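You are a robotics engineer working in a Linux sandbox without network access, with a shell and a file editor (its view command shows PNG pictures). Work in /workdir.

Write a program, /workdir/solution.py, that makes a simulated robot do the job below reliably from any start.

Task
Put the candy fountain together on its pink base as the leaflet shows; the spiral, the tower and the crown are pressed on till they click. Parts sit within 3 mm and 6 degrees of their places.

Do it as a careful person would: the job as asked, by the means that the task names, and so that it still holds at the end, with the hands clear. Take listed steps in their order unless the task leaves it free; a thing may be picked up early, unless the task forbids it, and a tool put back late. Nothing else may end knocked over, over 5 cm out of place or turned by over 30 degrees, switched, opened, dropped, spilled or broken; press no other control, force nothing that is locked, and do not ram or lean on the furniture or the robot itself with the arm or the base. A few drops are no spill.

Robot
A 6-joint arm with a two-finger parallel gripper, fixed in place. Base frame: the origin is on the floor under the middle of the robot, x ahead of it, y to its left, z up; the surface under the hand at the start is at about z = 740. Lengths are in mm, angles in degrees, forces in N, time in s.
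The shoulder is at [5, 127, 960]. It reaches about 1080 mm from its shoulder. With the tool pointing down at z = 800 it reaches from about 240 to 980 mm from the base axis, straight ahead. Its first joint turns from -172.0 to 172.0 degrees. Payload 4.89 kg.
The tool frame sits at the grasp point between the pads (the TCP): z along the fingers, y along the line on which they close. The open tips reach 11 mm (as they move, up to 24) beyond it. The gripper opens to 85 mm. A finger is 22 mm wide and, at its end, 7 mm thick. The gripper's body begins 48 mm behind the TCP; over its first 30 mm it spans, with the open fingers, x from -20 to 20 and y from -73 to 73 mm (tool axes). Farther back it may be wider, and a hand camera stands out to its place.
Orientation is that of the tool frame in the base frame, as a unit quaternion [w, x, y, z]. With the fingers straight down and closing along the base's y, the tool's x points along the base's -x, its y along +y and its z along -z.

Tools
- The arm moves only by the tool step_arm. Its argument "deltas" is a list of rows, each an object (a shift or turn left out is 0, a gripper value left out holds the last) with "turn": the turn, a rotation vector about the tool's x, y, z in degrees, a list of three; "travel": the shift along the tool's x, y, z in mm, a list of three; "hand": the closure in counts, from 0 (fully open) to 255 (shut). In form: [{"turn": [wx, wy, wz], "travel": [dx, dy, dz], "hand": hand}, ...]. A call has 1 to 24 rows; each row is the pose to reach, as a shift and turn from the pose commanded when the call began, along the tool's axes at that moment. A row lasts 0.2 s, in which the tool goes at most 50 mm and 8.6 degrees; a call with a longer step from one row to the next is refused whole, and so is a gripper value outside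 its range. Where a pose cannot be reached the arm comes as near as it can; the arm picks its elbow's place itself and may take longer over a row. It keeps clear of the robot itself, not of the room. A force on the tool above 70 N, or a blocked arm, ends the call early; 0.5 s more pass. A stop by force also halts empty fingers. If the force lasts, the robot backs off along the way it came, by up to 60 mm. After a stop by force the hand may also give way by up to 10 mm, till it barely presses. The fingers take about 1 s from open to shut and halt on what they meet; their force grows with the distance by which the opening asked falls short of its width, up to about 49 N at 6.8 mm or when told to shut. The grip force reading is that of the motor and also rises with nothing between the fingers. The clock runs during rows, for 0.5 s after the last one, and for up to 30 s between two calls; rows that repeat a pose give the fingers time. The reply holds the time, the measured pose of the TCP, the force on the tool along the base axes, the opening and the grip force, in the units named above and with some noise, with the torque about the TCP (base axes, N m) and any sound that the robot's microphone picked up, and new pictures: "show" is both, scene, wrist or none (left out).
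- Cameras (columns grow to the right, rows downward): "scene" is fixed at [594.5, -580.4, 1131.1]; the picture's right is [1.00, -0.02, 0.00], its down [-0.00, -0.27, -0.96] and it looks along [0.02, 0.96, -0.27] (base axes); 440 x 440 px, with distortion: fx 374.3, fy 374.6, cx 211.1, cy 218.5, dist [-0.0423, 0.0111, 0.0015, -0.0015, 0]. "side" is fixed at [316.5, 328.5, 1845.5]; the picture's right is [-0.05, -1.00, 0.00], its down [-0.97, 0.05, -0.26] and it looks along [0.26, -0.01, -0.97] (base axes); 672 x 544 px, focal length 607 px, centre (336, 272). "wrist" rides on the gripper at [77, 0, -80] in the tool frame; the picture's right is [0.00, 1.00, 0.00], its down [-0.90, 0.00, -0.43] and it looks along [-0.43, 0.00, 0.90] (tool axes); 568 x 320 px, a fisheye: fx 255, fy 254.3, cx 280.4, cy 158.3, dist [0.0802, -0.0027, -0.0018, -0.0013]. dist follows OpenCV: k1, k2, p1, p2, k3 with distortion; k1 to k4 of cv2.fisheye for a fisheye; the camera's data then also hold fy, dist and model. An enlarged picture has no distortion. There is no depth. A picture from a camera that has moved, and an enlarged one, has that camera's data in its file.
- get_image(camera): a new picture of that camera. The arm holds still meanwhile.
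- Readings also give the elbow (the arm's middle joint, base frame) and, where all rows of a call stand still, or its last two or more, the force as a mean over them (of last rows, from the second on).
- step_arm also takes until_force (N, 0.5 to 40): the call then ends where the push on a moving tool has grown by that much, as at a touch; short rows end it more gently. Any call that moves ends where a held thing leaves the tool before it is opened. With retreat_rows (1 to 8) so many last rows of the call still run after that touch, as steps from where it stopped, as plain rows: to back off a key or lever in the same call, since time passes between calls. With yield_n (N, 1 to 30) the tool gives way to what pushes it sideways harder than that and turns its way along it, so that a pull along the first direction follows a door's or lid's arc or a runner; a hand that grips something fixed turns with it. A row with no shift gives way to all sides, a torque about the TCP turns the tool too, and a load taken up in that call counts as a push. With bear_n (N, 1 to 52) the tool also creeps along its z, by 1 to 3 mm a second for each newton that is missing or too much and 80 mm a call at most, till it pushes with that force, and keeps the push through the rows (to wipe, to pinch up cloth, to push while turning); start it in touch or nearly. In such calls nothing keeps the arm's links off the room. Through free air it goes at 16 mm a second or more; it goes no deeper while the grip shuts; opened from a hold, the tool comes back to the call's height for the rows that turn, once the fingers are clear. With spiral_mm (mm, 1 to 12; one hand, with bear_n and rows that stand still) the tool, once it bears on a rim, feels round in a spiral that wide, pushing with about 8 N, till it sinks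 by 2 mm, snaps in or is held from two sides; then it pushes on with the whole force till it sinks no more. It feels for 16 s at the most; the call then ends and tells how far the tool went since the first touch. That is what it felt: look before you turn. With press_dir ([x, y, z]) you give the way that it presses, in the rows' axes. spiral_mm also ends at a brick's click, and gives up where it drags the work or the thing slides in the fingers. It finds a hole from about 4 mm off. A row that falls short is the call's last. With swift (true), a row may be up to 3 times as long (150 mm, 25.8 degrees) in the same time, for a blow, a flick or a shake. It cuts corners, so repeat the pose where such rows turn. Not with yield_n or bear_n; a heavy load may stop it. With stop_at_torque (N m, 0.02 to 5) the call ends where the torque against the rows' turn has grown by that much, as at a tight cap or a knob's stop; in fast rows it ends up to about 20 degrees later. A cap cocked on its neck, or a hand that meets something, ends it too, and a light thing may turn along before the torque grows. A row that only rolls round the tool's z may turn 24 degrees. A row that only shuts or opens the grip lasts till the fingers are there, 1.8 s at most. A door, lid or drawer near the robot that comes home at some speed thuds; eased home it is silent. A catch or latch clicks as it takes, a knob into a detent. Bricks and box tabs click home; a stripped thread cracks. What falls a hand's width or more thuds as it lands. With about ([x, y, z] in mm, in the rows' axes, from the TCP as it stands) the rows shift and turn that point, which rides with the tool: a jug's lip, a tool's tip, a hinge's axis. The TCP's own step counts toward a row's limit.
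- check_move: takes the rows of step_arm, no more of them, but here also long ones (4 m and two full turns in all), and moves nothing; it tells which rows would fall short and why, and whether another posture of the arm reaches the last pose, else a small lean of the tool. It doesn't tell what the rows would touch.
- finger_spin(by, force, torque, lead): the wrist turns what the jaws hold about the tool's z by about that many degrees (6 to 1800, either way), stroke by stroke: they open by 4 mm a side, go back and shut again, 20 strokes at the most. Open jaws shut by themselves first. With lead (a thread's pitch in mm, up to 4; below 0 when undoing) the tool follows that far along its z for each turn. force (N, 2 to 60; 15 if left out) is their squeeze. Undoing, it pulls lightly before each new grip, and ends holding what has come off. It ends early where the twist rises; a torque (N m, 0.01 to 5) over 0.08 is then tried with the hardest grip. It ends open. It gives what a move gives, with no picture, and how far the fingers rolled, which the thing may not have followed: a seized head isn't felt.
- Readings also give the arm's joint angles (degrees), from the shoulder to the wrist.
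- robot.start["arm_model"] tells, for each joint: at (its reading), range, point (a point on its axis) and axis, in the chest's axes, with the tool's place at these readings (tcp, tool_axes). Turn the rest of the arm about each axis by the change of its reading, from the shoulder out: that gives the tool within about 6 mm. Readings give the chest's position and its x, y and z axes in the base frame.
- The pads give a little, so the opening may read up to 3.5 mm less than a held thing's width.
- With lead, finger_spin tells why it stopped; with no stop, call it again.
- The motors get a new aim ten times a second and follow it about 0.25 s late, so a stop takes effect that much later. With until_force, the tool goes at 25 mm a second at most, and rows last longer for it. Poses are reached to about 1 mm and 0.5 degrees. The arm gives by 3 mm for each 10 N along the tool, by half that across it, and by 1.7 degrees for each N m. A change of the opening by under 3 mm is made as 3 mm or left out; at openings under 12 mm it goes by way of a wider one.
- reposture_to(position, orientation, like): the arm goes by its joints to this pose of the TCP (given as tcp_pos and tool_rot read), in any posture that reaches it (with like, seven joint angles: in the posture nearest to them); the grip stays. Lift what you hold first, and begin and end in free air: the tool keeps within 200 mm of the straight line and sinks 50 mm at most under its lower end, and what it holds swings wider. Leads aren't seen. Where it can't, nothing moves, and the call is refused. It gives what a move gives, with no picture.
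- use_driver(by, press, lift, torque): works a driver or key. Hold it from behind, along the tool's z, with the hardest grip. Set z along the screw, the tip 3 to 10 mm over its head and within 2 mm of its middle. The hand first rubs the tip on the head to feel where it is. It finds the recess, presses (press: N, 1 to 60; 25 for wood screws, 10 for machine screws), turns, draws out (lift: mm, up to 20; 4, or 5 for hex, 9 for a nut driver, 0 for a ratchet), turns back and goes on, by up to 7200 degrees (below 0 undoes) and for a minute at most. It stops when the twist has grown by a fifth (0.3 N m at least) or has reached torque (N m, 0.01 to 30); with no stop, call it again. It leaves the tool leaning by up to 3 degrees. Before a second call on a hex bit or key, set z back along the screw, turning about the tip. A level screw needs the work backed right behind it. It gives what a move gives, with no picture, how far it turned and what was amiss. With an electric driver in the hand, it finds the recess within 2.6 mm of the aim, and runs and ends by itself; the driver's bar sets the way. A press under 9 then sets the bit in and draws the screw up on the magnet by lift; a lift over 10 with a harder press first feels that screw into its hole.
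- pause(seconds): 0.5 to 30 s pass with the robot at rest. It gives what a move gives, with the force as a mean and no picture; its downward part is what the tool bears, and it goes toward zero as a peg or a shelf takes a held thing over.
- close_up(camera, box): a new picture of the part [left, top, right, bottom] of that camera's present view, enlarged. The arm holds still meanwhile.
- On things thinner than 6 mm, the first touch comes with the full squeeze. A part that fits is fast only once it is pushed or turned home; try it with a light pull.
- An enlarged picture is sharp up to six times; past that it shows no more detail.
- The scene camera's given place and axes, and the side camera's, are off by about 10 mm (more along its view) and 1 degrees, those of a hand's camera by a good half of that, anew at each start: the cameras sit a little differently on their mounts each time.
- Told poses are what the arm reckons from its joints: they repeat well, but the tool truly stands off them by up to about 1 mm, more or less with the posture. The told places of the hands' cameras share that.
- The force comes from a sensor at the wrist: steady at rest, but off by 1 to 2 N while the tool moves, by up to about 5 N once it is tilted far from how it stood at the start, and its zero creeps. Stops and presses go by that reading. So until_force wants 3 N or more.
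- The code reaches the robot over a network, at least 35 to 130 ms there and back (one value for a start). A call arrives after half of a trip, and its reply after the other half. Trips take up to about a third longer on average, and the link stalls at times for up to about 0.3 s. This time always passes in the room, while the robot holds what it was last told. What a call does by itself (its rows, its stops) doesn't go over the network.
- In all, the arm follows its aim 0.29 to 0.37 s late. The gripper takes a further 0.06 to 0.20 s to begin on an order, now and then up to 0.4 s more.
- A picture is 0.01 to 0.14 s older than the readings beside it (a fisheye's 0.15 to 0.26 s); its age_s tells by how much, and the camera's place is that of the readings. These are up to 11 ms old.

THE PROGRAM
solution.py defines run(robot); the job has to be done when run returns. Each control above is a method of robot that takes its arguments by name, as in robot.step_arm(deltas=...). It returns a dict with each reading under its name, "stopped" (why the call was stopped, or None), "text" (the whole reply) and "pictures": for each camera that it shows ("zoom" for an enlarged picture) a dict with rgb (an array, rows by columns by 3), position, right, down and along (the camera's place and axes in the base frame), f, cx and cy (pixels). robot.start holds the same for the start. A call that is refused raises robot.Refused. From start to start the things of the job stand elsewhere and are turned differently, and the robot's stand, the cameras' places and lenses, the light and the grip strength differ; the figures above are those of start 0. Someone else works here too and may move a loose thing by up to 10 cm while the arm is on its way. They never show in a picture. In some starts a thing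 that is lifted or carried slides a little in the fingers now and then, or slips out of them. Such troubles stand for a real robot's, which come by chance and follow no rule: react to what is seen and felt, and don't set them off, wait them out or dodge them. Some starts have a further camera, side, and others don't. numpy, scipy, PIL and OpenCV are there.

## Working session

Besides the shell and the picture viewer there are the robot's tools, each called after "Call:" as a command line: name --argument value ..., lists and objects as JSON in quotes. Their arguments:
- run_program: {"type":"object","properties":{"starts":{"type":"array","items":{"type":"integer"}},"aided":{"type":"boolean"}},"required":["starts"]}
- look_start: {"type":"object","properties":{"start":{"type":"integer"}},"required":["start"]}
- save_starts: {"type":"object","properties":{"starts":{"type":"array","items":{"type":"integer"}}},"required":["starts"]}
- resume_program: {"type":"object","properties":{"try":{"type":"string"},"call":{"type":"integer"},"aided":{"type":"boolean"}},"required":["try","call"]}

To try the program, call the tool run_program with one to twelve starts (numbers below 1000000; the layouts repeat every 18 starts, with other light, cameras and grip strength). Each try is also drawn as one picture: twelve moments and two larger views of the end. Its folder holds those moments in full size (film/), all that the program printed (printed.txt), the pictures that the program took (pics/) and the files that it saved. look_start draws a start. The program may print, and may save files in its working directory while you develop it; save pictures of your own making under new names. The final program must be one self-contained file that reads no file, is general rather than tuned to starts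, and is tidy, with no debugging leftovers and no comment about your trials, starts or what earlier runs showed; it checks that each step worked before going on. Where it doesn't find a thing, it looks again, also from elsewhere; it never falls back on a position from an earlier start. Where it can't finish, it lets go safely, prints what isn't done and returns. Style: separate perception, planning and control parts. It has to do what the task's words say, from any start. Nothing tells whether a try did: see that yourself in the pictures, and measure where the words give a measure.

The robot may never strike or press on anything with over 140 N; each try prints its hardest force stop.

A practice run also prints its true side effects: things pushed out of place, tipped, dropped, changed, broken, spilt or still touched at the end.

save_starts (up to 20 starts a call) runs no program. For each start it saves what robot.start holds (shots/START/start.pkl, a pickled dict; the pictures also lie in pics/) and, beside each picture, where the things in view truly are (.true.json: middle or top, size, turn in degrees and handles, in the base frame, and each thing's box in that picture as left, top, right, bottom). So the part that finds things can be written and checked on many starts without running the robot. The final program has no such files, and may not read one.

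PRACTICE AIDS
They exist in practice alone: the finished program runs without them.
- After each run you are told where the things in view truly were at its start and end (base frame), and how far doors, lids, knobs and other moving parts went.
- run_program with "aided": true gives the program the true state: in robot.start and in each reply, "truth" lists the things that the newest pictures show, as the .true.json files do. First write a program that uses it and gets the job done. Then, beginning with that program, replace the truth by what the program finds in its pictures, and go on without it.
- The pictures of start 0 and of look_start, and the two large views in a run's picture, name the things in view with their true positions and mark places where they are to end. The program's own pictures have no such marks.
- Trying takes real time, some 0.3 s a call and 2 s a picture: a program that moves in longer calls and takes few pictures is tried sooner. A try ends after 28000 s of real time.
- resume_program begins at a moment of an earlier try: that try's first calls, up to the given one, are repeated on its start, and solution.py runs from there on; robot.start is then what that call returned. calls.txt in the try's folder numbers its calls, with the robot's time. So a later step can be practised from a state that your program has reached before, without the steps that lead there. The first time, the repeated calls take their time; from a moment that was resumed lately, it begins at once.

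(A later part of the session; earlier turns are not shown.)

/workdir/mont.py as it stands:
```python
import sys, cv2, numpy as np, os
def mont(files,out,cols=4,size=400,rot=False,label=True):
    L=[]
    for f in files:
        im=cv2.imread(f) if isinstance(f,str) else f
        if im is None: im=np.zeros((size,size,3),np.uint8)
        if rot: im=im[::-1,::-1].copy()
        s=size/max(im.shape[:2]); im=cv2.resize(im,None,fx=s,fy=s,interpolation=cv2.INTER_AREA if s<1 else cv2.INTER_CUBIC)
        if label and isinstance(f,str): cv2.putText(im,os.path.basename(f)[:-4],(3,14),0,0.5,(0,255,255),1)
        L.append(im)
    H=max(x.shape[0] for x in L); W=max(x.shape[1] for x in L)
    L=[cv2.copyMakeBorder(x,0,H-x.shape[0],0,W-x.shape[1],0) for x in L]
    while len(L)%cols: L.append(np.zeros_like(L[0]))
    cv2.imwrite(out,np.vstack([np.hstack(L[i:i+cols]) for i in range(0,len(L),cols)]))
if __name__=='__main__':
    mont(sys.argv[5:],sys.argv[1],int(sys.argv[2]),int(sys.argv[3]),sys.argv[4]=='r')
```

```bash
cd /workdir && cat src/e_kinematics.py src/g_control.py build.py dev.py
```

```text
# ======================================================================================
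# Planning: the arm's postures and the room that it needs
# ======================================================================================

ARM_AXIS = np.array([60.0, 0.0, 960.0])     # where the first joint's axis meets the shoulder's
UPPER_ARM, FOREARM, SIDE_STEP, WRIST_STEP, HAND_LENGTH = 425.0, 392.0, 134.0, 100.0, 242.0
LONGEST_REACH = 803.0                       # shoulder to wrist, with the elbow still a little bent
Posture = namedtuple("Posture", "angles elbow wrist_1 wrist_2 wrist_3")


def outward(point):
    """The level direction from the robot to a point."""
    return unit((point - ARM_AXIS) * [1, 1, 0])


def tool_down(yaw):
    """Fingers straight down, with the camera looking toward this heading."""
    return np.column_stack([-heading(yaw), heading(yaw + 90), -UP])


def posture_for(tool):
    """How the arm stands for a pose of the tool, or None where it can't.

    The angles are the first joint's, the wrist's pitch in the arm's plane and the last two joints'.
    """
    wrist_3 = tool.at(-HAND_LENGTH)
    span = level_distance(wrist_3, ARM_AXIS)
    if span < 2 * SIDE_STEP:
        return None
    waist = azimuth(wrist_3 - ARM_AXIS) - np.degrees(np.arcsin(SIDE_STEP / span))
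    ahead, left = heading(waist), heading(waist + 90)
    hinge = unit(np.cross(tool.axis, left))
    pitch = np.degrees(np.arctan2(-hinge[2], hinge @ ahead))
    bend = angle_between(tool.axis, left)
    roll = np.degrees(np.arctan2(tool.R[:, 0] @ np.cross(hinge, tool.axis), -tool.R[:, 0] @ hinge))
    wrist_2 = wrist_3 - WRIST_STEP * hinge
    wrist_1 = wrist_2 - SIDE_STEP * left
    reach = np.linalg.norm(wrist_1 - ARM_AXIS)
    if not (200 < reach < LONGEST_REACH and abs(waist) < 165 and -105 < pitch < 55 and 28 < bend < 152
            and abs(roll) < 170 and (wrist_1 - ARM_AXIS) @ ahead > 100):
        return None
    line = unit(wrist_1 - ARM_AXIS)
    along = (reach ** 2 + UPPER_ARM ** 2 - FOREARM ** 2) / (2 * reach)
    elbow = ARM_AXIS + along * line + np.sqrt(UPPER_ARM ** 2 - along ** 2) * np.cross(line, left)
    if (elbow - ARM_AXIS) @ ahead < -np.interp(abs(waist), [30, 65], [210, 80]):
        return None     # the upper arm would lean back against the robot's body
    return Posture(np.array([waist, pitch, bend, roll]), elbow, wrist_1, wrist_2, wrist_3)


def orientation_for(angles):
    """The tool's axes at a posture's angles."""
    waist, pitch, bend, roll = angles
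    return turn(UP, waist) @ turn(Y, pitch) @ turn(X, 90 - bend) @ tool_down(-roll)


def hand_balls(opening):
    """The hand and its camera as balls (x, y, z, radius) in the tool's frame."""
    balls = [(0, 0, -115, 42), (0, 0, -145, 42), (0, 0, -175, 44), (0, 0, -205, 46), (83, 0, -92, 23),
             (58, 0, -104, 18), (-45, 0, -93, 22), (-45, 0, -113, 22)]
    for low, high in finger_boxes(opening):
        corners = lattice(*(np.linspace(a, b, int(np.ceil((b - a) / 14)) + 1) for a, b in zip(low, high)))
        balls += [(*corner, 0.0) for corner in corners]
    return np.array(balls, float)


def arm_balls(posture):
    """The arm's links as balls in the base frame."""
    _, elbow, wrist_1, wrist_2, wrist_3 = posture
    left = unit(wrist_2 - wrist_1)
    links = [(wrist_3, wrist_2, 54, 3), (wrist_2 - 45 * left, wrist_1, 58, 3), (wrist_1, elbow, 48, 8),
             (elbow, elbow + 140 * left, 72, 3)]
    return np.array([(*(a + share * (b - a)), radius)
                     for a, b, radius, count in links for share in np.linspace(0, 1, count)])


# ======================================================================================
# Control
# ======================================================================================

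class Setback(Exception):
    """Something didn't go as planned; the step may be tried again."""


class Arm:
    """The robot's arm, gripper and hand camera."""

    def __init__(self, robot):
        self.robot = robot
        self.mount = np.zeros(6)
        self.clicks = 0
        self.note(robot.start)
        self.lens = robot.get_image(camera="wrist")["pictures"]["wrist"]
        self.lens_axes = self.tool.R.T @ np.column_stack([self.lens[k] for k in ("right", "down", "along")])
        self.lens_place = self.tool.local(np.asarray(self.lens["position"], float))

    def note(self, reply):
        w, x, y, z = reply["tool_rot"]
        self.tool = Frame(np.array(reply["tcp_pos"], float), Rotation.from_quat([x, y, z, w]).as_matrix())
        self.opening = float(reply["opening"])
        self.force = np.array(reply["wrist_force"], float)
        heard = [line for line in reply["text"].splitlines() if line.startswith("heard")]
        self.clicks += any("snap" in line or "click" in line for line in heard)

    def send(self, rows, **options):
        """Runs some rows.  Tells whether a touch ended them; any other early end is a setback."""
        try:
            reply = self.robot.step_arm(deltas=rows, **options)
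        except self.robot.Refused as refusal:
            raise Setback(f"a move was refused: {refusal}") from refusal
        self.note(reply)
        if reply["stopped"] and "as much as was asked" not in reply["stopped"]:
            raise Setback(reply["stopped"])
        if "out of reach" in reply["text"]:
            raise Setback("the arm fell short of a pose")
        return bool(reply["stopped"])

    def row(self, frame):
        return {"travel": self.tool.local(frame.p).tolist(), "turn": rotation_between(self.tool.R, frame.R).tolist()}

    def follow(self, frames, stride, rest=0, **options):
        """Goes through some poses on straight lines, by so many mm a row.  Tells whether it touched something."""
        path = subdivided([self.tool, *frames], stride, 6.5)[1:]
        path += path[-1:] * rest
        return any(self.send([self.row(frame) for frame in path[k:k + 24]], **options)
                   for k in range(0, len(path), 24))

    def go(self, frames, stride=40.0):
        """Goes through some poses and comes to rest at the last."""
        self.follow(frames, stride, rest=1)

    def settle(self, frame):
        """Takes out what is left of the way to a pose close by."""
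        for _ in range(3):
            off = np.linalg.norm(self.tool.p - frame.p), np.linalg.norm(rotation_between(self.tool.R, frame.R))
            if off[0] < 0.3 and off[1] < 0.15:
                return
            self.follow([frame], 10.0, rest=1)

    def set_opening(self, width):
        self.send([{"hand": int(round(np.clip(255 * (1 - width / 85.0), 0, 255)))}])

    def wide_view(self):
        return View(self.robot.get_image(camera="wrist")["pictures"]["wrist"], self.mount, self.tool, self.opening)

    def view_of(self, centre, radius):
        """A picture of a ball in space, enlarged as far as that fits."""
        sight = self.tool.local(centre) - self.lens_place
        first = unit(np.cross(sight, Y))
        rim = heading(np.arange(0, 360, 30))[:, :2] @ np.array([first, np.cross(unit(sight), first)])
        uv = pixels((sight + radius * rim) @ self.lens_axes, self.lens)
        size = np.array(self.lens["rgb"].shape[1::-1])
        side = max(np.ptp(uv, axis=0).max(), 56.0)
        if side > 1.15 * size.min():
            return self.wide_view()
        side = int(min(side, size.min()))
        left, top = np.clip((uv.min(axis=0) + uv.max(axis=0) - side) / 2, 0, size - side).astype(int).tolist()
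        reply = self.robot.close_up(camera="wrist", box=[left, top, left + side, top + side])
        return View(reply["pictures"]["zoom"], self.mount, self.tool, self.opening)


def subdivided(frames, stride, degrees):
    """Straight lines through some poses, in steps of at most this length and turn."""
    path = [frames[0]]
    for start, end in zip(frames, frames[1:]):
        twist = rotation_between(start.R, end.R)
        count = int(np.ceil(max(np.linalg.norm(end.p - start.p) / stride, np.linalg.norm(twist) / degrees, 1e-3)))
        for share in np.arange(1, count + 1) / count:
            rotation = Rotation.from_rotvec(share * twist, degrees=True).as_matrix()
            path.append(Frame(start.p + share * (end.p - start.p), start.R @ rotation))
    return path
"""python3 build.py [dev files...] -> solution.py (sources, then optional development hooks)"""
import sys, glob
s=''.join(open(f).read() for f in sorted(glob.glob('/workdir/src/*.py')))
for f in sys.argv[1:]: s+='\n\n'+open(f).read()
compile(s,'solution.py','exec'); open('/workdir/solution.py','w').write(s); print(len(s.splitlines()),'lines')
import glob, pickle, json, os, time
from mont import mont
for _f in sorted(glob.glob('/workdir/src/*.py')): exec(compile(open(_f).read(), _f, 'exec'))
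np.set_printoptions(precision=2,suppress=True,linewidth=160)
def oldview(f, mount=np.zeros(6)):
    d=pickle.load(open(f,'rb'))
    return View(d['pic'],mount,Frame(d['p'],d['R']),d['opening'])
def overlay(view, group, scale=1, text=None, others={}):
    im=np.asarray(view.picture['rgb'])[:,:,::-1].astype(np.uint8).copy()
    if scale!=1: im=cv2.resize(im,None,fx=scale,fy=scale,interpolation=cv2.INTER_CUBIC)
    if group:
        P,N,o,w=edge_terms(view,group,others,0.7)
        for u,ww in zip((view.project(P)+0.5)*scale-0.5,w): cv2.circle(im,(int(u[0]*16),int(u[1]*16)),18,(0,255,0) if ww>0.4 else (255,0,255),-1,cv2.LINE_AA,4)
    if text: cv2.putText(im,text,(3,im.shape[0]-8),0,0.7,(0,255,255),2)
    return im
```

View /workdir/start0/pics/000_side.png

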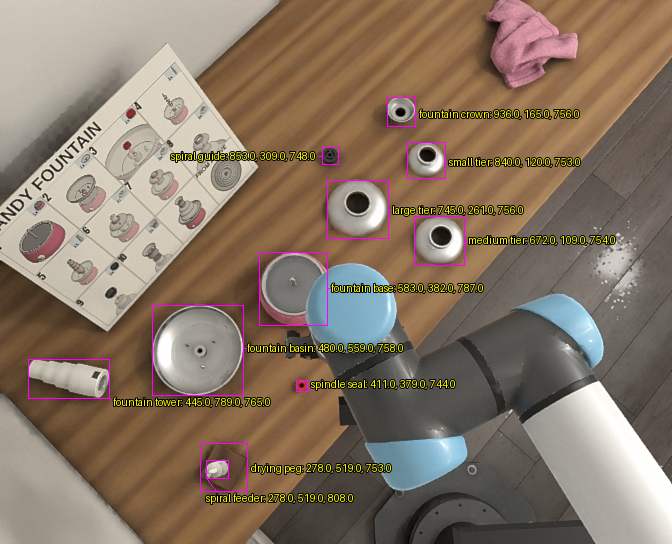

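View /workdir/start0/pics/000_scene.png

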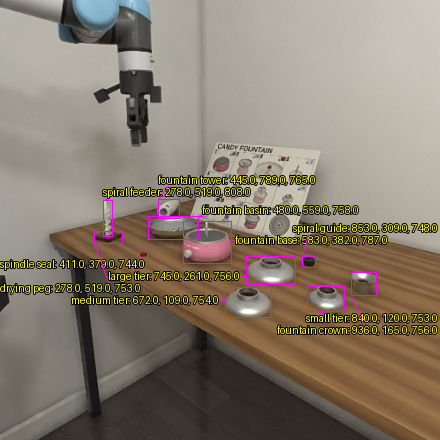

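```bash
cd /workdir && cat t7.py t8.py x_pano.py; ls runs shots view | head -150; cat shots/0/pics/*wrist*.true.json 2>/dev/null | head -80
```

```text
from dev import *
def mapimg(M,extra=None):
    im=np.zeros(M.blur.shape+(3,),np.uint8); im[np.isfinite(M.blur)]=60; im[M.bare]=(40,90,140); o=M.outline(); im[o&M.covered]=(200,200,200); im[o&M.covered&~M.bare]=(255,255,255)
    for w in M.walls(): im[np.abs(w.distance(M.cells.reshape(-1,3))).reshape(o.shape)<4]=(0,0,255)
    if extra: extra(im)
    cv2.circle(im,(280,280),5,(0,255,0),-1)
    return im[::-1,::-1].copy()
if __name__=='__main__':
  ims=[]
  for f in sorted(glob.glob('runs/015_start*/pano.pkl')):
    t=time.time()
    V=[View(p,np.zeros(6),Frame(*fr),o) for p,fr,o in pickle.load(open(f,'rb'))]
    pal=Palette(V); M=TableMap(pal)
    for v in V: M.add(v)
    print(f,pal.wood,pal.grey,round(pal.level),len(M.blobs()),len(M.hidden()),round(time.time()-t,2))
    ims.append(mapimg(M)[:400,:400])
  mont(ims,'view/a.png',4,480)
from dev import *
for sh in (BASIN,SEAL,SPIRAL,TOWER,LARGE,SMALL,GUIDE,CROWN): print(sh.name,len(sh.skin[0]),len(sh.bulk),[(round(r.tilt),r.p.round(1).tolist()) for r in sh.rests])
V=[oldview(f) for f in sorted(glob.glob('runs/014_start0/base_?.pkl'))]
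t=time.time(); m,p,miss=calibrate(V,BASE,Frame(np.array([590,380,740.]),np.eye(3))); print(np.degrees(m[:3]),m[3:],p.p,np.array(miss),time.time()-t)
m=np.load('mount14.npy'); print(np.degrees(m[:3]),m[3:])
for f in sorted(glob.glob('runs/014_start0/basin_?.pkl')): print(pin_spin(oldview(f,m),BASIN,Frame(np.array([479.9,559,740.]),np.eye(3))),end=' ')
pal=Palette([View(p,np.zeros(6),Frame(*fr),o) for p,fr,o in pickle.load(open('runs/015_start18/pano.pkl','rb'))])
pal=Palette([oldview(f) for f in glob.glob('runs/014_start0/*_1.pkl')]); print(pal.wood,pal.grey)
ALL=[BASE,BASIN,LARGE,MEDIUM,SMALL,TOWER,CROWN,SPIRAL,GUIDE,SEAL]
for k in ['base_4','basin_3','large_4','medium_4','small_4','crown_4','guide_4','seal_4','spiral_4','tower_3']:
    v=oldview(f'runs/014_start0/{k}.pkl'); c=np.array(json.load(open(f'runs/014_start0/{k}.truth'))[0]['centre']); masks=pal.masks(v); out=[]; t=time.time()
    for sh in ALL:
        rests=[sh.rests[0].shifted(PEG_TOP*UP)] if sh is SPIRAL else sh.rests[:2] if sh is TOWER else sh.rests[:1]
        f=spot(v,masks,sh,rests,np.r_[c[:2]+[10,-10],740],60,{})
        if f: out.append((sh.name,round(f.match,2),(f.pose.at(sh.height/2)-c).round().tolist()))
    print(k,out,round(time.time()-t,1))
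import pickle
def run(robot):
    arm=Arm(robot); out=[]; shown=0
    az=azimuth(outward(arm.tool.p))
    for daz in (0,-50):
      for z in (780,950,1130):
        line=[]
        for r in (330,380,430,480):
            s=''
            for yaw,pitch in ((0,0),(-30,0),(-70,0),(50,0),(120,0),(-30,-12),(0,-30),(0,25)):
                f=Frame(np.r_[(ARM_AXIS+r*heading(az+daz))[:2],z],tool_down(az+daz+yaw)@turn(Y,pitch))
                mid=Frame(np.r_[(ARM_AXIS+600*heading(az+daz))[:2],1000],tool_down(az+daz))
                t=robot.check_move(deltas=[arm.row(Frame(mid.p,arm.tool.R)),arm.row(mid),arm.row(f)])['text']
                ok='row 3' not in t
                if shown<3 and (not ok or shown==0): print(r,z,yaw,pitch,t); shown+=1
                P=posture_for(f)
                s+=('.' if ok else 'B' if 'body' in t else 'x') if P else ('-' if ok else '_')
            line.append(s)
        print(daz,z,line)
runs:
002_start0
003_start0
005_start0
006_start0
007_start0
007_start3
007_start9
008_start0
009_start0
010_start0
011_start0
012_start0
013_start0
014_start0
015_start18
015_start19
015_start20
015_start21
015_start22
015_start23
015_start24
015_start25
015_start26
016_start22
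017_start22

shots:
0
1
10
1000
1001
1002
1003
1004
1005
11
12
13
14
15
16
17
18
19
2
23
3
32
4
5
50000
50001
50002
50003
6
7
8
9
900000
900001
900002
900003
900004
900005

view:
a.png
b.png
scene_0.png
scene_1.png
side_0.png
side_1.png
wrist_0.png
wrist_1.png
{"time_s": 0.0, "things": [{"name": "fountain base", "centre": [583.0, 382.0, 787.0], "size": [134.0, 142.0, 95.0], "yaw": -45.0, "tilt": 0, "foot_top_z": [740.0, 835.0], "box": [282, 146, 358, 222]}, {"name": "fountain basin", "centre": [480.0, 559.0, 758.0], "size": [156.0, 156.0, 36.0], "yaw": 36.0, "tilt": 0, "foot_top_z": [740.0, 776.0], "box": [380, 81, 468, 176]}, {"name": "spindle seal", "centre": [411.0, 379.0, 744.0], "size": [20.0, 20.0, 9.0], "yaw": 42.0, "tilt": 0, "foot_top_z": [740.0, 749.0], "box": [316, 74, 330, 88]}, {"name": "large tier", "centre": [745.0, 261.0, 756.0], "size": [121.0, 121.0, 32.0], "yaw": -36.0, "tilt": 0, "foot_top_z": [740.0, 772.0], "box": [226, 218, 282, 261]}, {"name": "medium tier", "centre": [672.0, 109.0, 754.0], "size": [99.0, 99.0, 29.0], "yaw": -77.0, "tilt": 0, "foot_top_z": [740.0, 769.0], "box": [157, 192, 203, 232]}, {"name": "small tier", "centre": [840.0, 120.0, 753.0], "size": [77.0, 77.0, 26.0], "yaw": 133.0, "tilt": 0, "foot_top_z": [740.0, 766.0], "box": [183, 254, 214, 280]}, {"name": "spiral guide", "centre": [853.0, 309.0, 748.0], "size": [32.0, 32.0, 16.0], "yaw": -9.0, "tilt": 0, "foot_top_z": [740.0, 756.0], "box": [270, 269, 284, 281]}, {"name": "spiral feeder", "centre": [278.0, 519.0, 808.0], "size": [24.0, 24.0, 112.0], "yaw": -27.0, "tilt": 0, "foot_top_z": [752.0, 864.0], "box": [409, -21, 471, 22]}, {"name": "fountain tower", "centre": [445.0, 789.0, 765.0], "size": [50.0, 50.0, 128.0], "yaw": 75.0, "tilt": 90, "foot_top_z": [740.0, 790.0], "box":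 [491, 94, 543, 137]}, {"name": "fountain crown", "centre": [936.0, 165.0, 756.0], "size": [54.0, 54.0, 32.0], "yaw": -4.0, "tilt": 0, "foot_top_z": [740.0, 772.0], "box": [208, 284, 231, 306]}, {"name": "drying peg", "centre": [278.0, 519.0, 753.0], "size": [60.0, 60.0, 26.0], "yaw": -27.0, "tilt": 0, "foot_top_z": [740.0, 766.0], "box": [385, -28, 439, 33]}]}
```

```bash
cd /workdir && ls runs/013_start0 runs/012_start0 | head -60; tail -c 2500 runs/012_start0/printed.txt; echo; head -c 1500 runs/012_start0/calls.txt
```

```text
runs/012_start0:
calls.txt
film
film.png
pics
printed.txt
solution.py
tower_done.pkl
tower_done.png

runs/013_start0:
calls.txt
crown_held.pkl
crown_held.png
crown_over.pkl
crown_over.png
film
film.png
final.pkl
final.png
guide_held.pkl
guide_held.png
guide_over.pkl
guide_over.png
large_held.pkl
large_held.png
large_over.pkl
large_over.png
mediu_held.pkl
mediu_held.png
mediu_over.pkl
mediu_over.png
pics
printed.txt
sc_crown.pkl
sc_crown.png
sc_guide.pkl
sc_guide.png
sc_large.pkl
sc_large.png
sc_mediu.pkl
sc_mediu.png
sc_small.pkl
sc_small.png
small_held.pkl
small_held.png
small_over.pkl
small_over.png
solution.py
tall.pkl
tall.png
tower_done.pkl
tower_done.png
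ttop.pkl
ttop.png
Traceback (most recent call last):
  File "solution.py", line 101, in run
    a.look([*B,900],200,45,60); a.zoom_at([*B,900],40,'ttop'); a.zoom_at([*B,860],100,'tall')
                                ~~~~~~~~~^^^^^^^^^^^^^^^^^^^^
  File "solution.py", line 52, in zoom_at
    uv,d=s.wproj(X); h=255*rad/d
         ~~~~~~~^^^
  File "solution.py", line 43, in wproj
    pic=s.r.start['pictures']['wrist']
        ~~~~~~~~~~~~~~~~~~~~~^^^^^^^^^
KeyError: 'wrist'

1 1.7 s step_arm
2 2.5 s step_arm
3 5.0 s step_arm
4 5.9 s step_arm
5 7.2 s step_arm
6 8.1 s step_arm
7 10.6 s step_arm
8 11.5 s step_arm
9 12.8 s step_arm
10 15.2 s step_arm
11 15.3 s get_image
12 15.4 s get_image
13 17.3 s step_arm
14 20.2 s step_arm
15 21.1 s step_arm
16 21.2 s get_image
17 21.3 s close_up
18 26.3 s step_arm
19 26.4 s get_image
20 26.5 s close_up
21 27.6 s step_arm
22 29.7 s step_arm
23 29.8 s get_image
24 29.9 s get_image
25 31.4 s step_arm
26 32.2 s step_arm
27 33.9 s step_arm
28 34.8 s step_arm
29 36.1 s step_arm
30 37.0 s step_arm
31 38.9 s step_arm
32 40.1 s step_arm
33 42.6 s step_arm
34 42.7 s get_image
35 44.0 s step_arm
36 45.6 s step_arm
37 46.5 s step_arm
38 46.6 s get_image
39 49.3 s step_arm
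40 49.4 s get_image
41 49.5 s get_image
42 51.4 s step_arm
43 53.5 s step_arm
44 53.5 s get_image
45 53.6 s get_image
46 54.9 s step_arm
47 55.8 s step_arm
48 56.7 s step_arm
49 58.6 s step_arm
50 60.1 s step_arm
51 60.1 s get_image
52 61.6 s step_arm
53 63.1 s step_arm
54 64.6 s step_arm
55 66.0 s step_arm
56 67.5 s step_arm
57 67.6 s get_image
58 69.1 s step_arm
59 70.6 s step_arm
60 72.0 s step_arm
61 73.5 s step_arm
62 75.0 s step_arm
63 75.1 s get_image
64 76.5 s step_arm
65 78.0 s step_arm
66 79.5 s step_arm
67 81.0 s step_arm
68 82.5 s step_arm
69 82.5 s get_image
70 84.0 s step_arm
71 85.5 s step_arm
72 87.0 s step_arm
73 88.5 s step_arm
74 90.5 s step_arm
75 90.6 s get_image
76 91.9 s step_arm
77 93.0 s step_arm
78 95.5 s step_arm
79 96.4 s step_a
```

```bash
cd /workdir && python3 - <<'E'
import json,glob,numpy as np
for s in range(18):
    T={}
    for f in glob.glob(f'shots/{s}/pics/*.true.json'):
        for t in json.load(open(f))['things']: T[t['name']]=t
    out=[]
    for k in ['fountain base','fountain basin','spindle seal','spiral feeder','fountain tower','large tier','medium tier','small tier','spiral guide','fountain crown']:
        if k in T:
            c=np.array(T[k]['centre'])[:2]-[60,0]; out.append('%4d@%4d'%(np.hypot(*c),np.degrees(np.arctan2(c[1],c[0]))))
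        else: out.append('    ?    ')
    print(s,' '.join(out), T.get('fountain tower',{}).get('yaw'), [k for k in T if 'fount' not in k and 'tier' not in k and 'spi' not in k and 'peg' not in k])
E
```

```text
0  647@  36  699@  53  516@  47  562@  67  877@  63  733@  20  621@  10  789@   8  851@  21  891@  10 75.0 []
1  782@  46  795@  60  664@  62  781@  73  606@  59  830@  33  613@  45  728@  28  636@  24  779@  13 170.0 []
2  749@  48  789@  63  638@  65  762@  75  970@  68  907@  23  580@  43  643@  21  820@  32  610@  31 144.0 []
3  721@  44  628@  63  532@  48  792@  71  877@  63  750@  31  604@  28  758@  18  610@  15  836@  22 -154.0 []
4  549@  45  686@  61  837@  53  664@  75  817@  74  794@  28  566@  28  840@  19  610@  18  769@  43 -107.0 []
5  677@  39  889@  63  585@  54  717@  64  720@  56  768@  26  634@  20  863@  43  868@  17 1000@  24 44.0 []
6  758@  32  609@  48  850@  36  733@  63  807@  43  871@  20  670@  15  746@   1  911@  11  581@  27 -111.0 []
7  563@  58  741@  56  583@  42  634@  74  841@  66  730@  39  720@  22  845@  26  752@  13  872@  13 119.0 []
8  755@  45  782@  59  897@  49  657@  68  996@  65  842@  34  705@  30  766@  17  578@  34  877@  17 53.0 []
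9  646@  35  619@  53  541@  70  654@  68  776@  64  736@  23  579@  17  808@   8  681@  10  637@   2 143.0 []
10  621@  46  421@  47  678@  69  503@  65  841@  62  660@  27  668@  12  465@  25  559@   9  610@   0 -142.0 []
11  721@  44  665@  61  662@  75  784@  71  897@  73  848@  30  689@  31  758@  11  585@  43  867@  19 39.0 []
12  654@  36  708@  53  524@  28  750@  63  520@  59  761@  22  630@  19  740@   6  648@   9  818@  12 111.0 []
13  576@ -54  627@ -34  676@ -52  460@ -28  892@ -24  691@ -65  529@ -75  731@ -81  417@ -54  790@ -74 -149.0 []
14  749@ -13 1035@  12  718@   0  817@  19  807@   0  917@ -12  801@ -31  890@ -25  656@ -18 1003@ -25 110.0 []
15  648@  40  717@  57  527@  43  618@  72  482@  53  678@  26  683@   4  509@  27  778@  14  882@  20 -178.0 []
16  812@  49  773@  64  678@  46  800@  76  622@  64  823@  35  679@  35  764@  20  580@  25  571@  37 -54.0 []
17  778@  42  808@  55  889@  40  839@  66  958@  63  881@  30  687@  27  928@  21  623@  43  714@  17 -162.0 []
```

```bash
cd /workdir && cat runs/013_start0/solution.py; tail -n 60 runs/013_start0/printed.txt | cut -c1-260
```

```text
import numpy as np, cv2, pickle, json
from scipy.spatial.transform import Rotation as Rot
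def qmat(q): return Rot.from_quat([q[1],q[2],q[3],q[0]]).as_matrix()
def frame(z, y):
    z=np.array(z,float); z/=np.linalg.norm(z)
    y=np.array(y,float); y-=z*(y@z); y/=np.linalg.norm(y)
    return np.column_stack([np.cross(y,z),y,z])
def down(yaw, pitch=0):
    R=Rot.from_euler('z',yaw,degrees=True).as_matrix()@np.diag([-1.,1,-1])
    return R@Rot.from_euler('y',pitch,degrees=True).as_matrix()
class Arm:
    def __init__(s,robot):
        s.r=robot; s.last=robot.start; s.n=0
    @property
    def p(s): return np.array(s.last['tcp_pos'],float)
    @property
    def R(s): return qmat(s.last['tool_rot'])
    def move(s,p,R=None,hand=None,step=40,ang=7,**kw):
        p=np.array(p,float)
        if R is None: R=s.R
        while True:
            p0,R0=s.p,s.R
            d=R0.T@(p-p0); w=Rot.from_matrix(R0.T@R).as_rotvec(degrees=True)
            n=int(max(1,np.ceil(np.linalg.norm(d)/step),np.ceil(np.linalg.norm(w)/ang)))
            rows=[{'travel':list(map(float,d*k/n)),'turn':list(map(float,w*k/n))} for k in range(1,min(n,24)+1)]
            if hand is not None:
                for r in rows: r['hand']=hand
            s.last=s.r.step_arm(deltas=rows,**kw)
            if n<=24 or s.last['stopped']: return s.last
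    def save(s,pic,name):
        cv2.imwrite(name+'.png',pic['rgb'][:,:,::-1])
        pickle.dump({'pic':pic,'p':s.p,'R':s.R,'opening':s.last['opening']},open(name+'.pkl','wb'))
    def zoom(s,box,name,cam='wrist'):
        r=s.r.close_up(camera=cam,box=[int(b) for b in box]); s.save(r['pictures']['zoom'],name); return r
    def shot(s,name,cam='wrist'):
        r=s.r.get_image(camera=cam); s.save(r['pictures'][cam],name); return r
    def look(s,target,dist,yaw,elev):
        v=np.array([np.cos(np.radians(yaw))*np.cos(np.radians(elev)),np.sin(np.radians(yaw))*np.cos(np.radians(elev)),-np.sin(np.radians(elev))])
        R=down(yaw,-(90-25.4-elev))
        cam=np.array(target)-dist*v
        s.move(cam-R@np.array([77,0,-80.]),R)
    def wproj(s,X):
        pic={'right':[0,1,0],'down':[-.903,0,-.43],'along':[-.43,0,.903],'position':np.array([77,0,-80.]),'f':255,'fy':254.3,'cx':280.4,'cy':158.3,'dist':[0.0802,-0.0027,-0.0018,-0.0013]}
        R0=np.eye(3); p0=np.zeros(3)
        A=np.array([pic['right'],pic['down'],pic['along']])@R0@s.R.T
        c=s.p+s.R@R0.T@(pic['position']-p0)
        v=A@(np.array(X,float)-c)
        r=np.hypot(v[0],v[1]); th=np.arctan2(r,v[2]); k=pic['dist']
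        td=th*(1+k[0]*th**2+k[1]*th**4+k[2]*th**6+k[3]*th**8)
        return np.array([pic['cx']+pic['f']*td*v[0]/max(r,1e-9),pic['cy']+pic['fy']*td*v[1]/max(r,1e-9)]),np.linalg.norm(v)
    def zoom_at(s,X,rad,name):
        uv,d=s.wproj(X); h=255*rad/d
        return s.zoom([max(0,uv[0]-h),max(0,uv[1]-h),min(568,uv[0]+h),min(320,uv[1]+h)],name)
    def rows(s,rows,**kw):
        s.last=s.r.step_arm(deltas=rows,**kw); return s.last
    def goto(s,p,R=None,**kw):
        if R is None: R=s.R
        s.move(p,R,**kw)
        if not s.last['stopped']: s.move(p,R)
    def hand(s,w=None,c=None):
        if c is None: c=int(round(np.clip(255*(1-w/85.),0,255)))
        return s.rows([{'hand':c}])
    def brief(s,tag=''):
        l=s.last
        extra=[x for x in l['text'].split('\n') if x.split(':')[0] not in('time_s','tcp_pos','tool_rot','wrist_force','ft_torque','opening','grip_force','joint angles','elbow','chest position','chest axes',"joints allow a turn about the tool's z of")]
        print(tag,l['time_s'],l['tcp_pos'],'F',l['wrist_force'],'T',l['ft_torque'],'o',l['opening'],l['grip_force'],'|',[e.replace('the force on the tool changed by as much as was asked','F').replace("; the commanded pose now lies on the row's line, as far along as the tool got",'') for e in extra])
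    def truth(s,name=None,cam='scene'):
        r=s.r.get_image(camera=cam)
        T={t['name']:t for t in r['truth']}
        if name: 
            t=T.get(name); print('   truth',name,t and (t['centre'],t['tilt'],t['yaw'],t['foot_top_z']))
        return T
    def scene(s,X,name,h=45,cam='scene'):
        pic={'position':np.array([594.5,-580.4,1131.1]),'right':[0.9999,-0.0171,0],'down':[-0.0046,-0.2717,-0.9624],'along':[0.0164,0.9622,-0.2718],'f':374.3,'cx':211.1,'cy':218.5}
        v=np.array([pic['right'],pic['down'],pic['along']])@(np.array(X)-pic['position'])
        u=pic['cx']+pic['f']*v[0]/v[2]; w=pic['cy']+pic['f']*v[1]/v[2]
        s.zoom([u-h,w-h,u+h,w+h],name,cam)
def ext(w): return float(np.interp(w,[0,15,21,31,41,52.4,68.3,85.3],[24.5,24.5,24.3,23.8,22.8,20.8,17.1,11.2]))

def pick(a,xy,ztip,wopen,wgrip,yaw,name,zs=900,touch=False,shut=0):
    a.hand(w=wopen)
    a.move([a.p[0],a.p[1],max(zs,a.p[2])])
    a.goto([xy[0],xy[1],zs],down(yaw))
    z=ztip+ext(wgrip)
    a.goto([xy[0],xy[1],z+22],down(yaw))
    a.move([xy[0],xy[1],z-(10 if touch else 0)],down(yaw),until_force=4,step=4); a.brief(name+' down')
    if touch: a.move(a.p+[0,0,1.5])
    a.hand(w=shut); a.brief(name+' shut')
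    z=a.p[2]
    a.move(a.p+[0,0,25],step=3); a.brief(name+' lift')
    a.shot(name+'_held')
    return z
def push(a,name):
    for k in range(14):
        a.rows([{'travel':[0,0,1.0]},{'travel':[0,0,2.0]},{'travel':[0,0,2.0]},{'travel':[0,0,2.0]}]); a.brief('push')
        if a.last['wrist_force'][2]>40 or 'snap' in a.last['text']: break
def run(robot):
    a=Arm(robot)
    B=[586.3,384.5]
    a.brief('begin'); a.truth('fountain tower')
    for k in range(5):
        a.move([*B,920],until_force=5,step=4); a.brief('tower in')
        if a.p[2]<930: break
        a.rows([{}]*6,bear_n=8,spiral_mm=3); a.brief('spiral')
    push(a,'tower'); a.truth('fountain tower')
    a.rows([{'travel':[0,0,-6.0]}]); a.hand(w=50); a.move(a.p+[0,0,60],step=10); a.shot('tower_done')
    a.look([*B,900],200,45,60); a.zoom_at([*B,900],40,'ttop'); a.zoom_at([*B,860],100,'tall')
    a.move(a.p+[0,0,30],down(45))
    for n,c,top,w in (('large tier',[745,261],772,52),('medium tier',[672,109],769,46),('small tier',[840,120],766,40)):
        z=pick(a,c,top-8,w+14,w,20,n[:5],zs=990); a.truth(n)
        a.move([a.p[0],a.p[1],z+200]); a.goto([*B,z+195],down(45),step=20); a.shot(n[:5]+'_over')
        a.move([*B,z+130],until_force=4,step=4); a.brief('in')
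        if not a.last['stopped']: a.move([*B,z+60],until_force=4,step=3); a.brief('in')
        a.truth(n); a.scene([*B,890],'sc_'+n[:5])
        a.hand(w=w+12); a.move(a.p+[0,0,90],step=10); a.truth(n)
    z=pick(a,[853,309],756-8,50,32,20,'guide',zs=1000); a.truth('spiral guide')
    a.move([a.p[0],a.p[1],z+200]); a.goto([*B,z+195],down(45),step=20); a.shot('guide_over')
    a.move([*B,z+160],until_force=4,step=3); a.brief('in'); a.truth('spiral guide')
    a.rows([{}]*8,bear_n=12); a.brief('bear'); a.truth('spiral guide'); a.scene([*B,910],'sc_guide',37)
    a.rows([{'travel':[0,0,-3.5]}]); a.hand(w=45); a.move(a.p+[0,0,60],step=10); a.truth('spiral guide')
    z=pick(a,[936,165],772-12,70,54,10,'crown',zs=1010); a.truth('fountain crown')
    a.move([a.p[0],a.p[1],z+215]); a.goto([*B,z+205],down(45),step=20); a.shot('crown_over')
    a.move([*B,z+160],until_force=4,step=3); a.brief('in'); a.truth('fountain crown')
    push(a,'crown'); a.truth('fountain crown'); a.scene([*B,910],'sc_crown',37)
    a.rows([{'travel':[0,0,-6]}]); a.hand(w=70); a.move(a.p+[0,0,60],step=10); a.truth('fountain crown')
    a.look([*B,900],200,45,60); a.zoom_at([*B,880],100,'final')
tower in 226.2 [585.9, 385.3, 926.7] F [-0.4, 0.2, 1.1] T [-0.03, -0.12, 0.01] o 31.6 48.8 | ['stopped in row 14: F']
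push 227.6 [586.0, 385.3, 926.6] F [-0.7, 0.4, 5.0] T [-0.08, -0.08, 0.02] o 31.6 49.6 | ['mean force: [-0.84, 0.27, 5.07]']
push 229.1 [586.3, 385.4, 926.5] F [-1.2, 0.1, 9.2] T [-0.09, -0.06, 0.01] o 31.6 48.9 | ['mean force: [-1.2, 0.11, 9.23]']
push 230.6 [586.1, 385.6, 926.5] F [-0.1, -0.1, 13.6] T [-0.08, -0.01, 0.03] o 31.6 48.8 | ['mean force: [-0.12, 0.1, 13.15]']
push 232.1 [586.2, 385.5, 926.4] F [-0.6, -0.2, 17.1] T [-0.1, 0.02, 0.01] o 31.6 49.1 | ['mean force: [-0.66, -0.16, 16.83]']
push 233.6 [586.1, 385.1, 925.5] F [-3.0, 0.6, 19.3] T [-0.11, -0.06, 0.01] o 31.6 49.0 | ['mean force: [-2.64, 0.29, 19.34]', 'heard: snap']
   truth fountain tower ([586.0, 385.0, 859.0], 0, -97.0, [795.0, 923.0])
large down 249.8 [745.1, 261.8, 784.8] F [0.3, 0.1, 0.6] T [-0.02, 0.05, 0.04] o 65.6 0.1 | []
large shut 251.7 [745.0, 261.8, 784.9] F [0.1, -0.1, 0.7] T [0.0, 0.01, 0.03] o 0.0 29.2 | ['mean force: [0.1, 0.17, 0.65]']
large lift 254.1 [745.0, 261.5, 809.7] F [-0.5, -0.4, -0.2] T [0.07, -0.07, -0.01] o 0.0 29.7 | []
   truth large tier ([688.0, 232.0, 756.0], 0, -36.0, [740.0, 772.0])
in 262.0 [586.4, 385.0, 953.4] F [-0.1, 0.3, 1.3] T [-0.03, -0.04, 0.02] o 0.0 39.2 | ['stopped in row 9: F']
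   truth large tier ([688.0, 232.0, 756.0], 0, -36.0, [740.0, 772.0])
   truth large tier ([688.0, 232.0, 756.0], 0, -36.0, [740.0, 772.0])
mediu down 276.9 [672.4, 108.7, 782.2] F [0.2, 0.1, 0.0] T [-0.02, 0.02, 0.01] o 59.8 0.1 | []
mediu shut 279.0 [672.5, 108.7, 782.4] F [-0.4, 0.0, 0.3] T [0.01, -0.04, 0.01] o 44.9 47.5 | ['mean force: [-0.08, 0.0, 0.24]']
mediu lift 281.5 [671.7, 108.9, 807.5] F [-0.2, 0.7, -0.4] T [-0.12, -0.03, -0.01] o 44.9 47.7 | []
   truth medium tier ([672.0, 108.0, 779.0], 0, -77.0, [765.0, 794.0])
in 292.0 [586.1, 384.3, 911.7] F [-0.6, 0.0, -0.4] T [0.01, -0.1, 0.03] o 44.9 47.3 | []
in 294.2 [586.3, 384.4, 896.8] F [-0.6, 0.3, 0.5] T [-0.04, -0.08, 0.03] o 44.9 47.4 | ['stopped in row 8: F']
   truth medium tier ([587.0, 384.0, 869.0], 0, -52.0, [854.0, 883.0])
   truth medium tier ([587.0, 384.0, 869.0], 0, -52.0, [854.0, 883.0])
small down 308.3 [839.7, 119.9, 780.6] F [-0.2, 0.8, 0.1] T [-0.11, -0.03, 0.01] o 54.7 0.0 | []
small shut 309.8 [839.7, 119.9, 780.6] F [-0.1, 0.8, 0.4] T [-0.09, -0.01, 0.01] o 39.1 49.0 | ['mean force: [-0.26, 0.84, 0.26]']
small lift 312.3 [839.9, 120.0, 805.8] F [-0.5, 0.8, -0.3] T [-0.12, -0.07, -0.01] o 39.1 48.7 | []
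   truth small tier ([840.0, 120.0, 778.0], 0, 133.0, [765.0, 791.0])
in 323.5 [586.1, 384.5, 920.7] F [-0.5, 0.3, 0.6] T [-0.03, -0.09, 0.0] o 39.1 48.7 | ['stopped in row 17: F']
   truth small tier ([587.0, 384.0, 894.0], 0, 153.0, [881.0, 908.0])
   truth small tier ([587.0, 384.0, 894.0], 0, 153.0, [881.0, 907.0])
guide down 336.9 [853.3, 309.1, 771.3] F [0.1, 0.6, 0.3] T [-0.08, 0.01, 0.01] o 51.7 0.1 | []
guide shut 338.4 [853.3, 309.0, 771.4] F [0.2, 0.4, 0.8] T [-0.06, 0.02, 0.0] o 32.0 48.8 | ['mean force: [0.23, 0.43, 0.6]']
guide lift 340.8 [853.2, 308.8, 796.4] F [-0.1, 0.4, -0.1] T [-0.06, -0.01, -0.02] o 32.0 48.9 | []
   truth spiral guide ([853.0, 308.0, 773.0], 0, -9.0, [765.0, 781.0])
in 353.4 [611.7, 377.0, 940.2] F [1.0, 0.6, 1.2] T [-0.08, 0.06, 0.0] o 0.0 36.4 | ['stopped in row 12: F']
   truth spiral guide ([741.0, 312.0, 748.0], 0, 30.0, [740.0, 756.0])
bear 355.9 [613.3, 376.4, 925.5] F [2.5, -2.5, 4.5] T [0.0, 0.01, 0.02] o 0.0 36.4 | ['mean force: [2.41, -0.97, 3.98]']
   truth spiral guide ([741.0, 312.0, 748.0], 0, 30.0, [740.0, 756.0])
   truth spiral guide ([741.0, 312.0, 748.0], 0, 30.0, [740.0, 756.0])
crown down 372.6 [935.6, 165.2, 780.2] F [-0.1, 1.0, 0.5] T [-0.15, -0.03, 0.01] o 70.0 0.0 | []
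crown shut 374.7 [935.7, 165.2, 780.5] F [0.2, 0.8, 0.0] T [-0.13, 0.03, 0.0] o 53.0 46.8 | ['mean force: [0.17, 0.95, 0.08]']
crown lift 377.2 [935.4, 164.5, 804.8] F [0.2, 0.5, -1.2] T [-0.08, 0.02, -0.02] o 53.0 47.3 | []
   truth fountain crown ([936.0, 164.0, 780.0], 0, -4.0, [764.0, 796.0])
in 387.9 [586.4, 383.9, 955.3] F [0.2, -0.2, 0.9] T [0.03, -0.04, 0.01] o 52.7 46.1 | ['stopped in row 12: F']
   truth fountain crown ([586.0, 384.0, 933.0], 4, 33.0, [915.0, 951.0])
push 389.5 [586.6, 383.8, 955.1] F [-0.2, -0.3, 4.6] T [-0.04, -0.07, 0.0] o 52.7 46.8 | ['mean force: [-0.23, -0.31, 4.46]']
push 391.0 [587.0, 383.9, 954.3] F [-0.4, -0.2, 7.4] T [-0.06, -0.05, 0.01] o 52.7 46.5 | ['mean force: [-0.45, -0.17, 7.45]']
push 392.4 [586.6, 383.9, 954.1] F [0.5, -0.2, 10.3] T [-0.06, -0.09, 0.01] o 52.7 47.1 | ['mean force: [0.67, -0.35, 10.4]']
push 393.9 [587.1, 384.0, 953.8] F [-1.4, -0.8, 14.5] T [0.01, -0.06, 0.01] o 52.7 46.7 | ['mean force: [-1.48, -0.74, 14.51]']
push 395.4 [586.8, 384.3, 953.7] F [-0.1, -0.9, 16.9] T [-0.03, -0.06, 0.01] o 52.7 46.3 | ['mean force: [-0.28, -0.86, 16.77]']
push 396.9 [587.6, 383.4, 952.0] F [1.5, -2.5, 17.8] T [-0.11, -0.16, 0.01] o 52.4 45.6 | ['mean force: [0.79, -1.8, 18.71]']
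push 398.4 [588.6, 381.8, 949.9] F [3.5, -6.4, 17.1] T [-0.25, -0.32, 0.01] o 51.7 41.1 | ['mean force: [3.51, -6.27, 16.93]']
push 399.8 [589.1, 381.7, 947.7] F [4.5, -7.3, 18.3] T [-0.41, -0.29, 0.02] o 51.3 40.2 | ['mean force: [4.78, -7.45, 18.15]']
push 401.3 [589.3, 381.9, 946.3] F [4.3, -7.3, 17.9] T [-0.39, -0.35, 0.03] o 51.3 40.0 | ['mean force: [4.24, -7.43, 18.06]']
push 402.8 [589.4, 381.6, 943.4] F [4.8, -4.9, 17.4] T [-0.42, -0.35, 0.03] o 51.3 39.4 | ['mean force: [4.85, -5.17, 17.43]']
push 404.3 [589.7, 381.9, 942.7] F [4.3, -6.3, 20.4] T [-0.41, -0.26, 0.04] o 51.3 39.7 | ['mean force: [4.11, -6.41, 20.25]']
push 405.7 [589.2, 382.2, 942.0] F [4.1, -4.3, 23.0] T [-0.31, -0.17, 0.03] o 51.7 41.4 | ['mean force: [4.01, -4.34, 23.03]']
push 407.2 [589.0, 382.7, 937.5] F [4.2, -4.8, 17.5] T [-0.16, -0.18, 0.03] o 51.7 42.1 | ['mean force: [3.91, -4.49, 19.15]']
push 408.7 [589.0, 382.7, 937.4] F [3.9, -5.8, 21.9] T [-0.19, -0.15, 0.05] o 51.7 42.3 | ['mean force: [3.88, -5.92, 21.67]']
   truth fountain crown ([587.0, 384.0, 929.0], 10, 34.0, [908.0, 949.0])
   truth fountain crown ([587.0, 383.0, 928.0], 10, 34.0, [908.0, 949.0])
```

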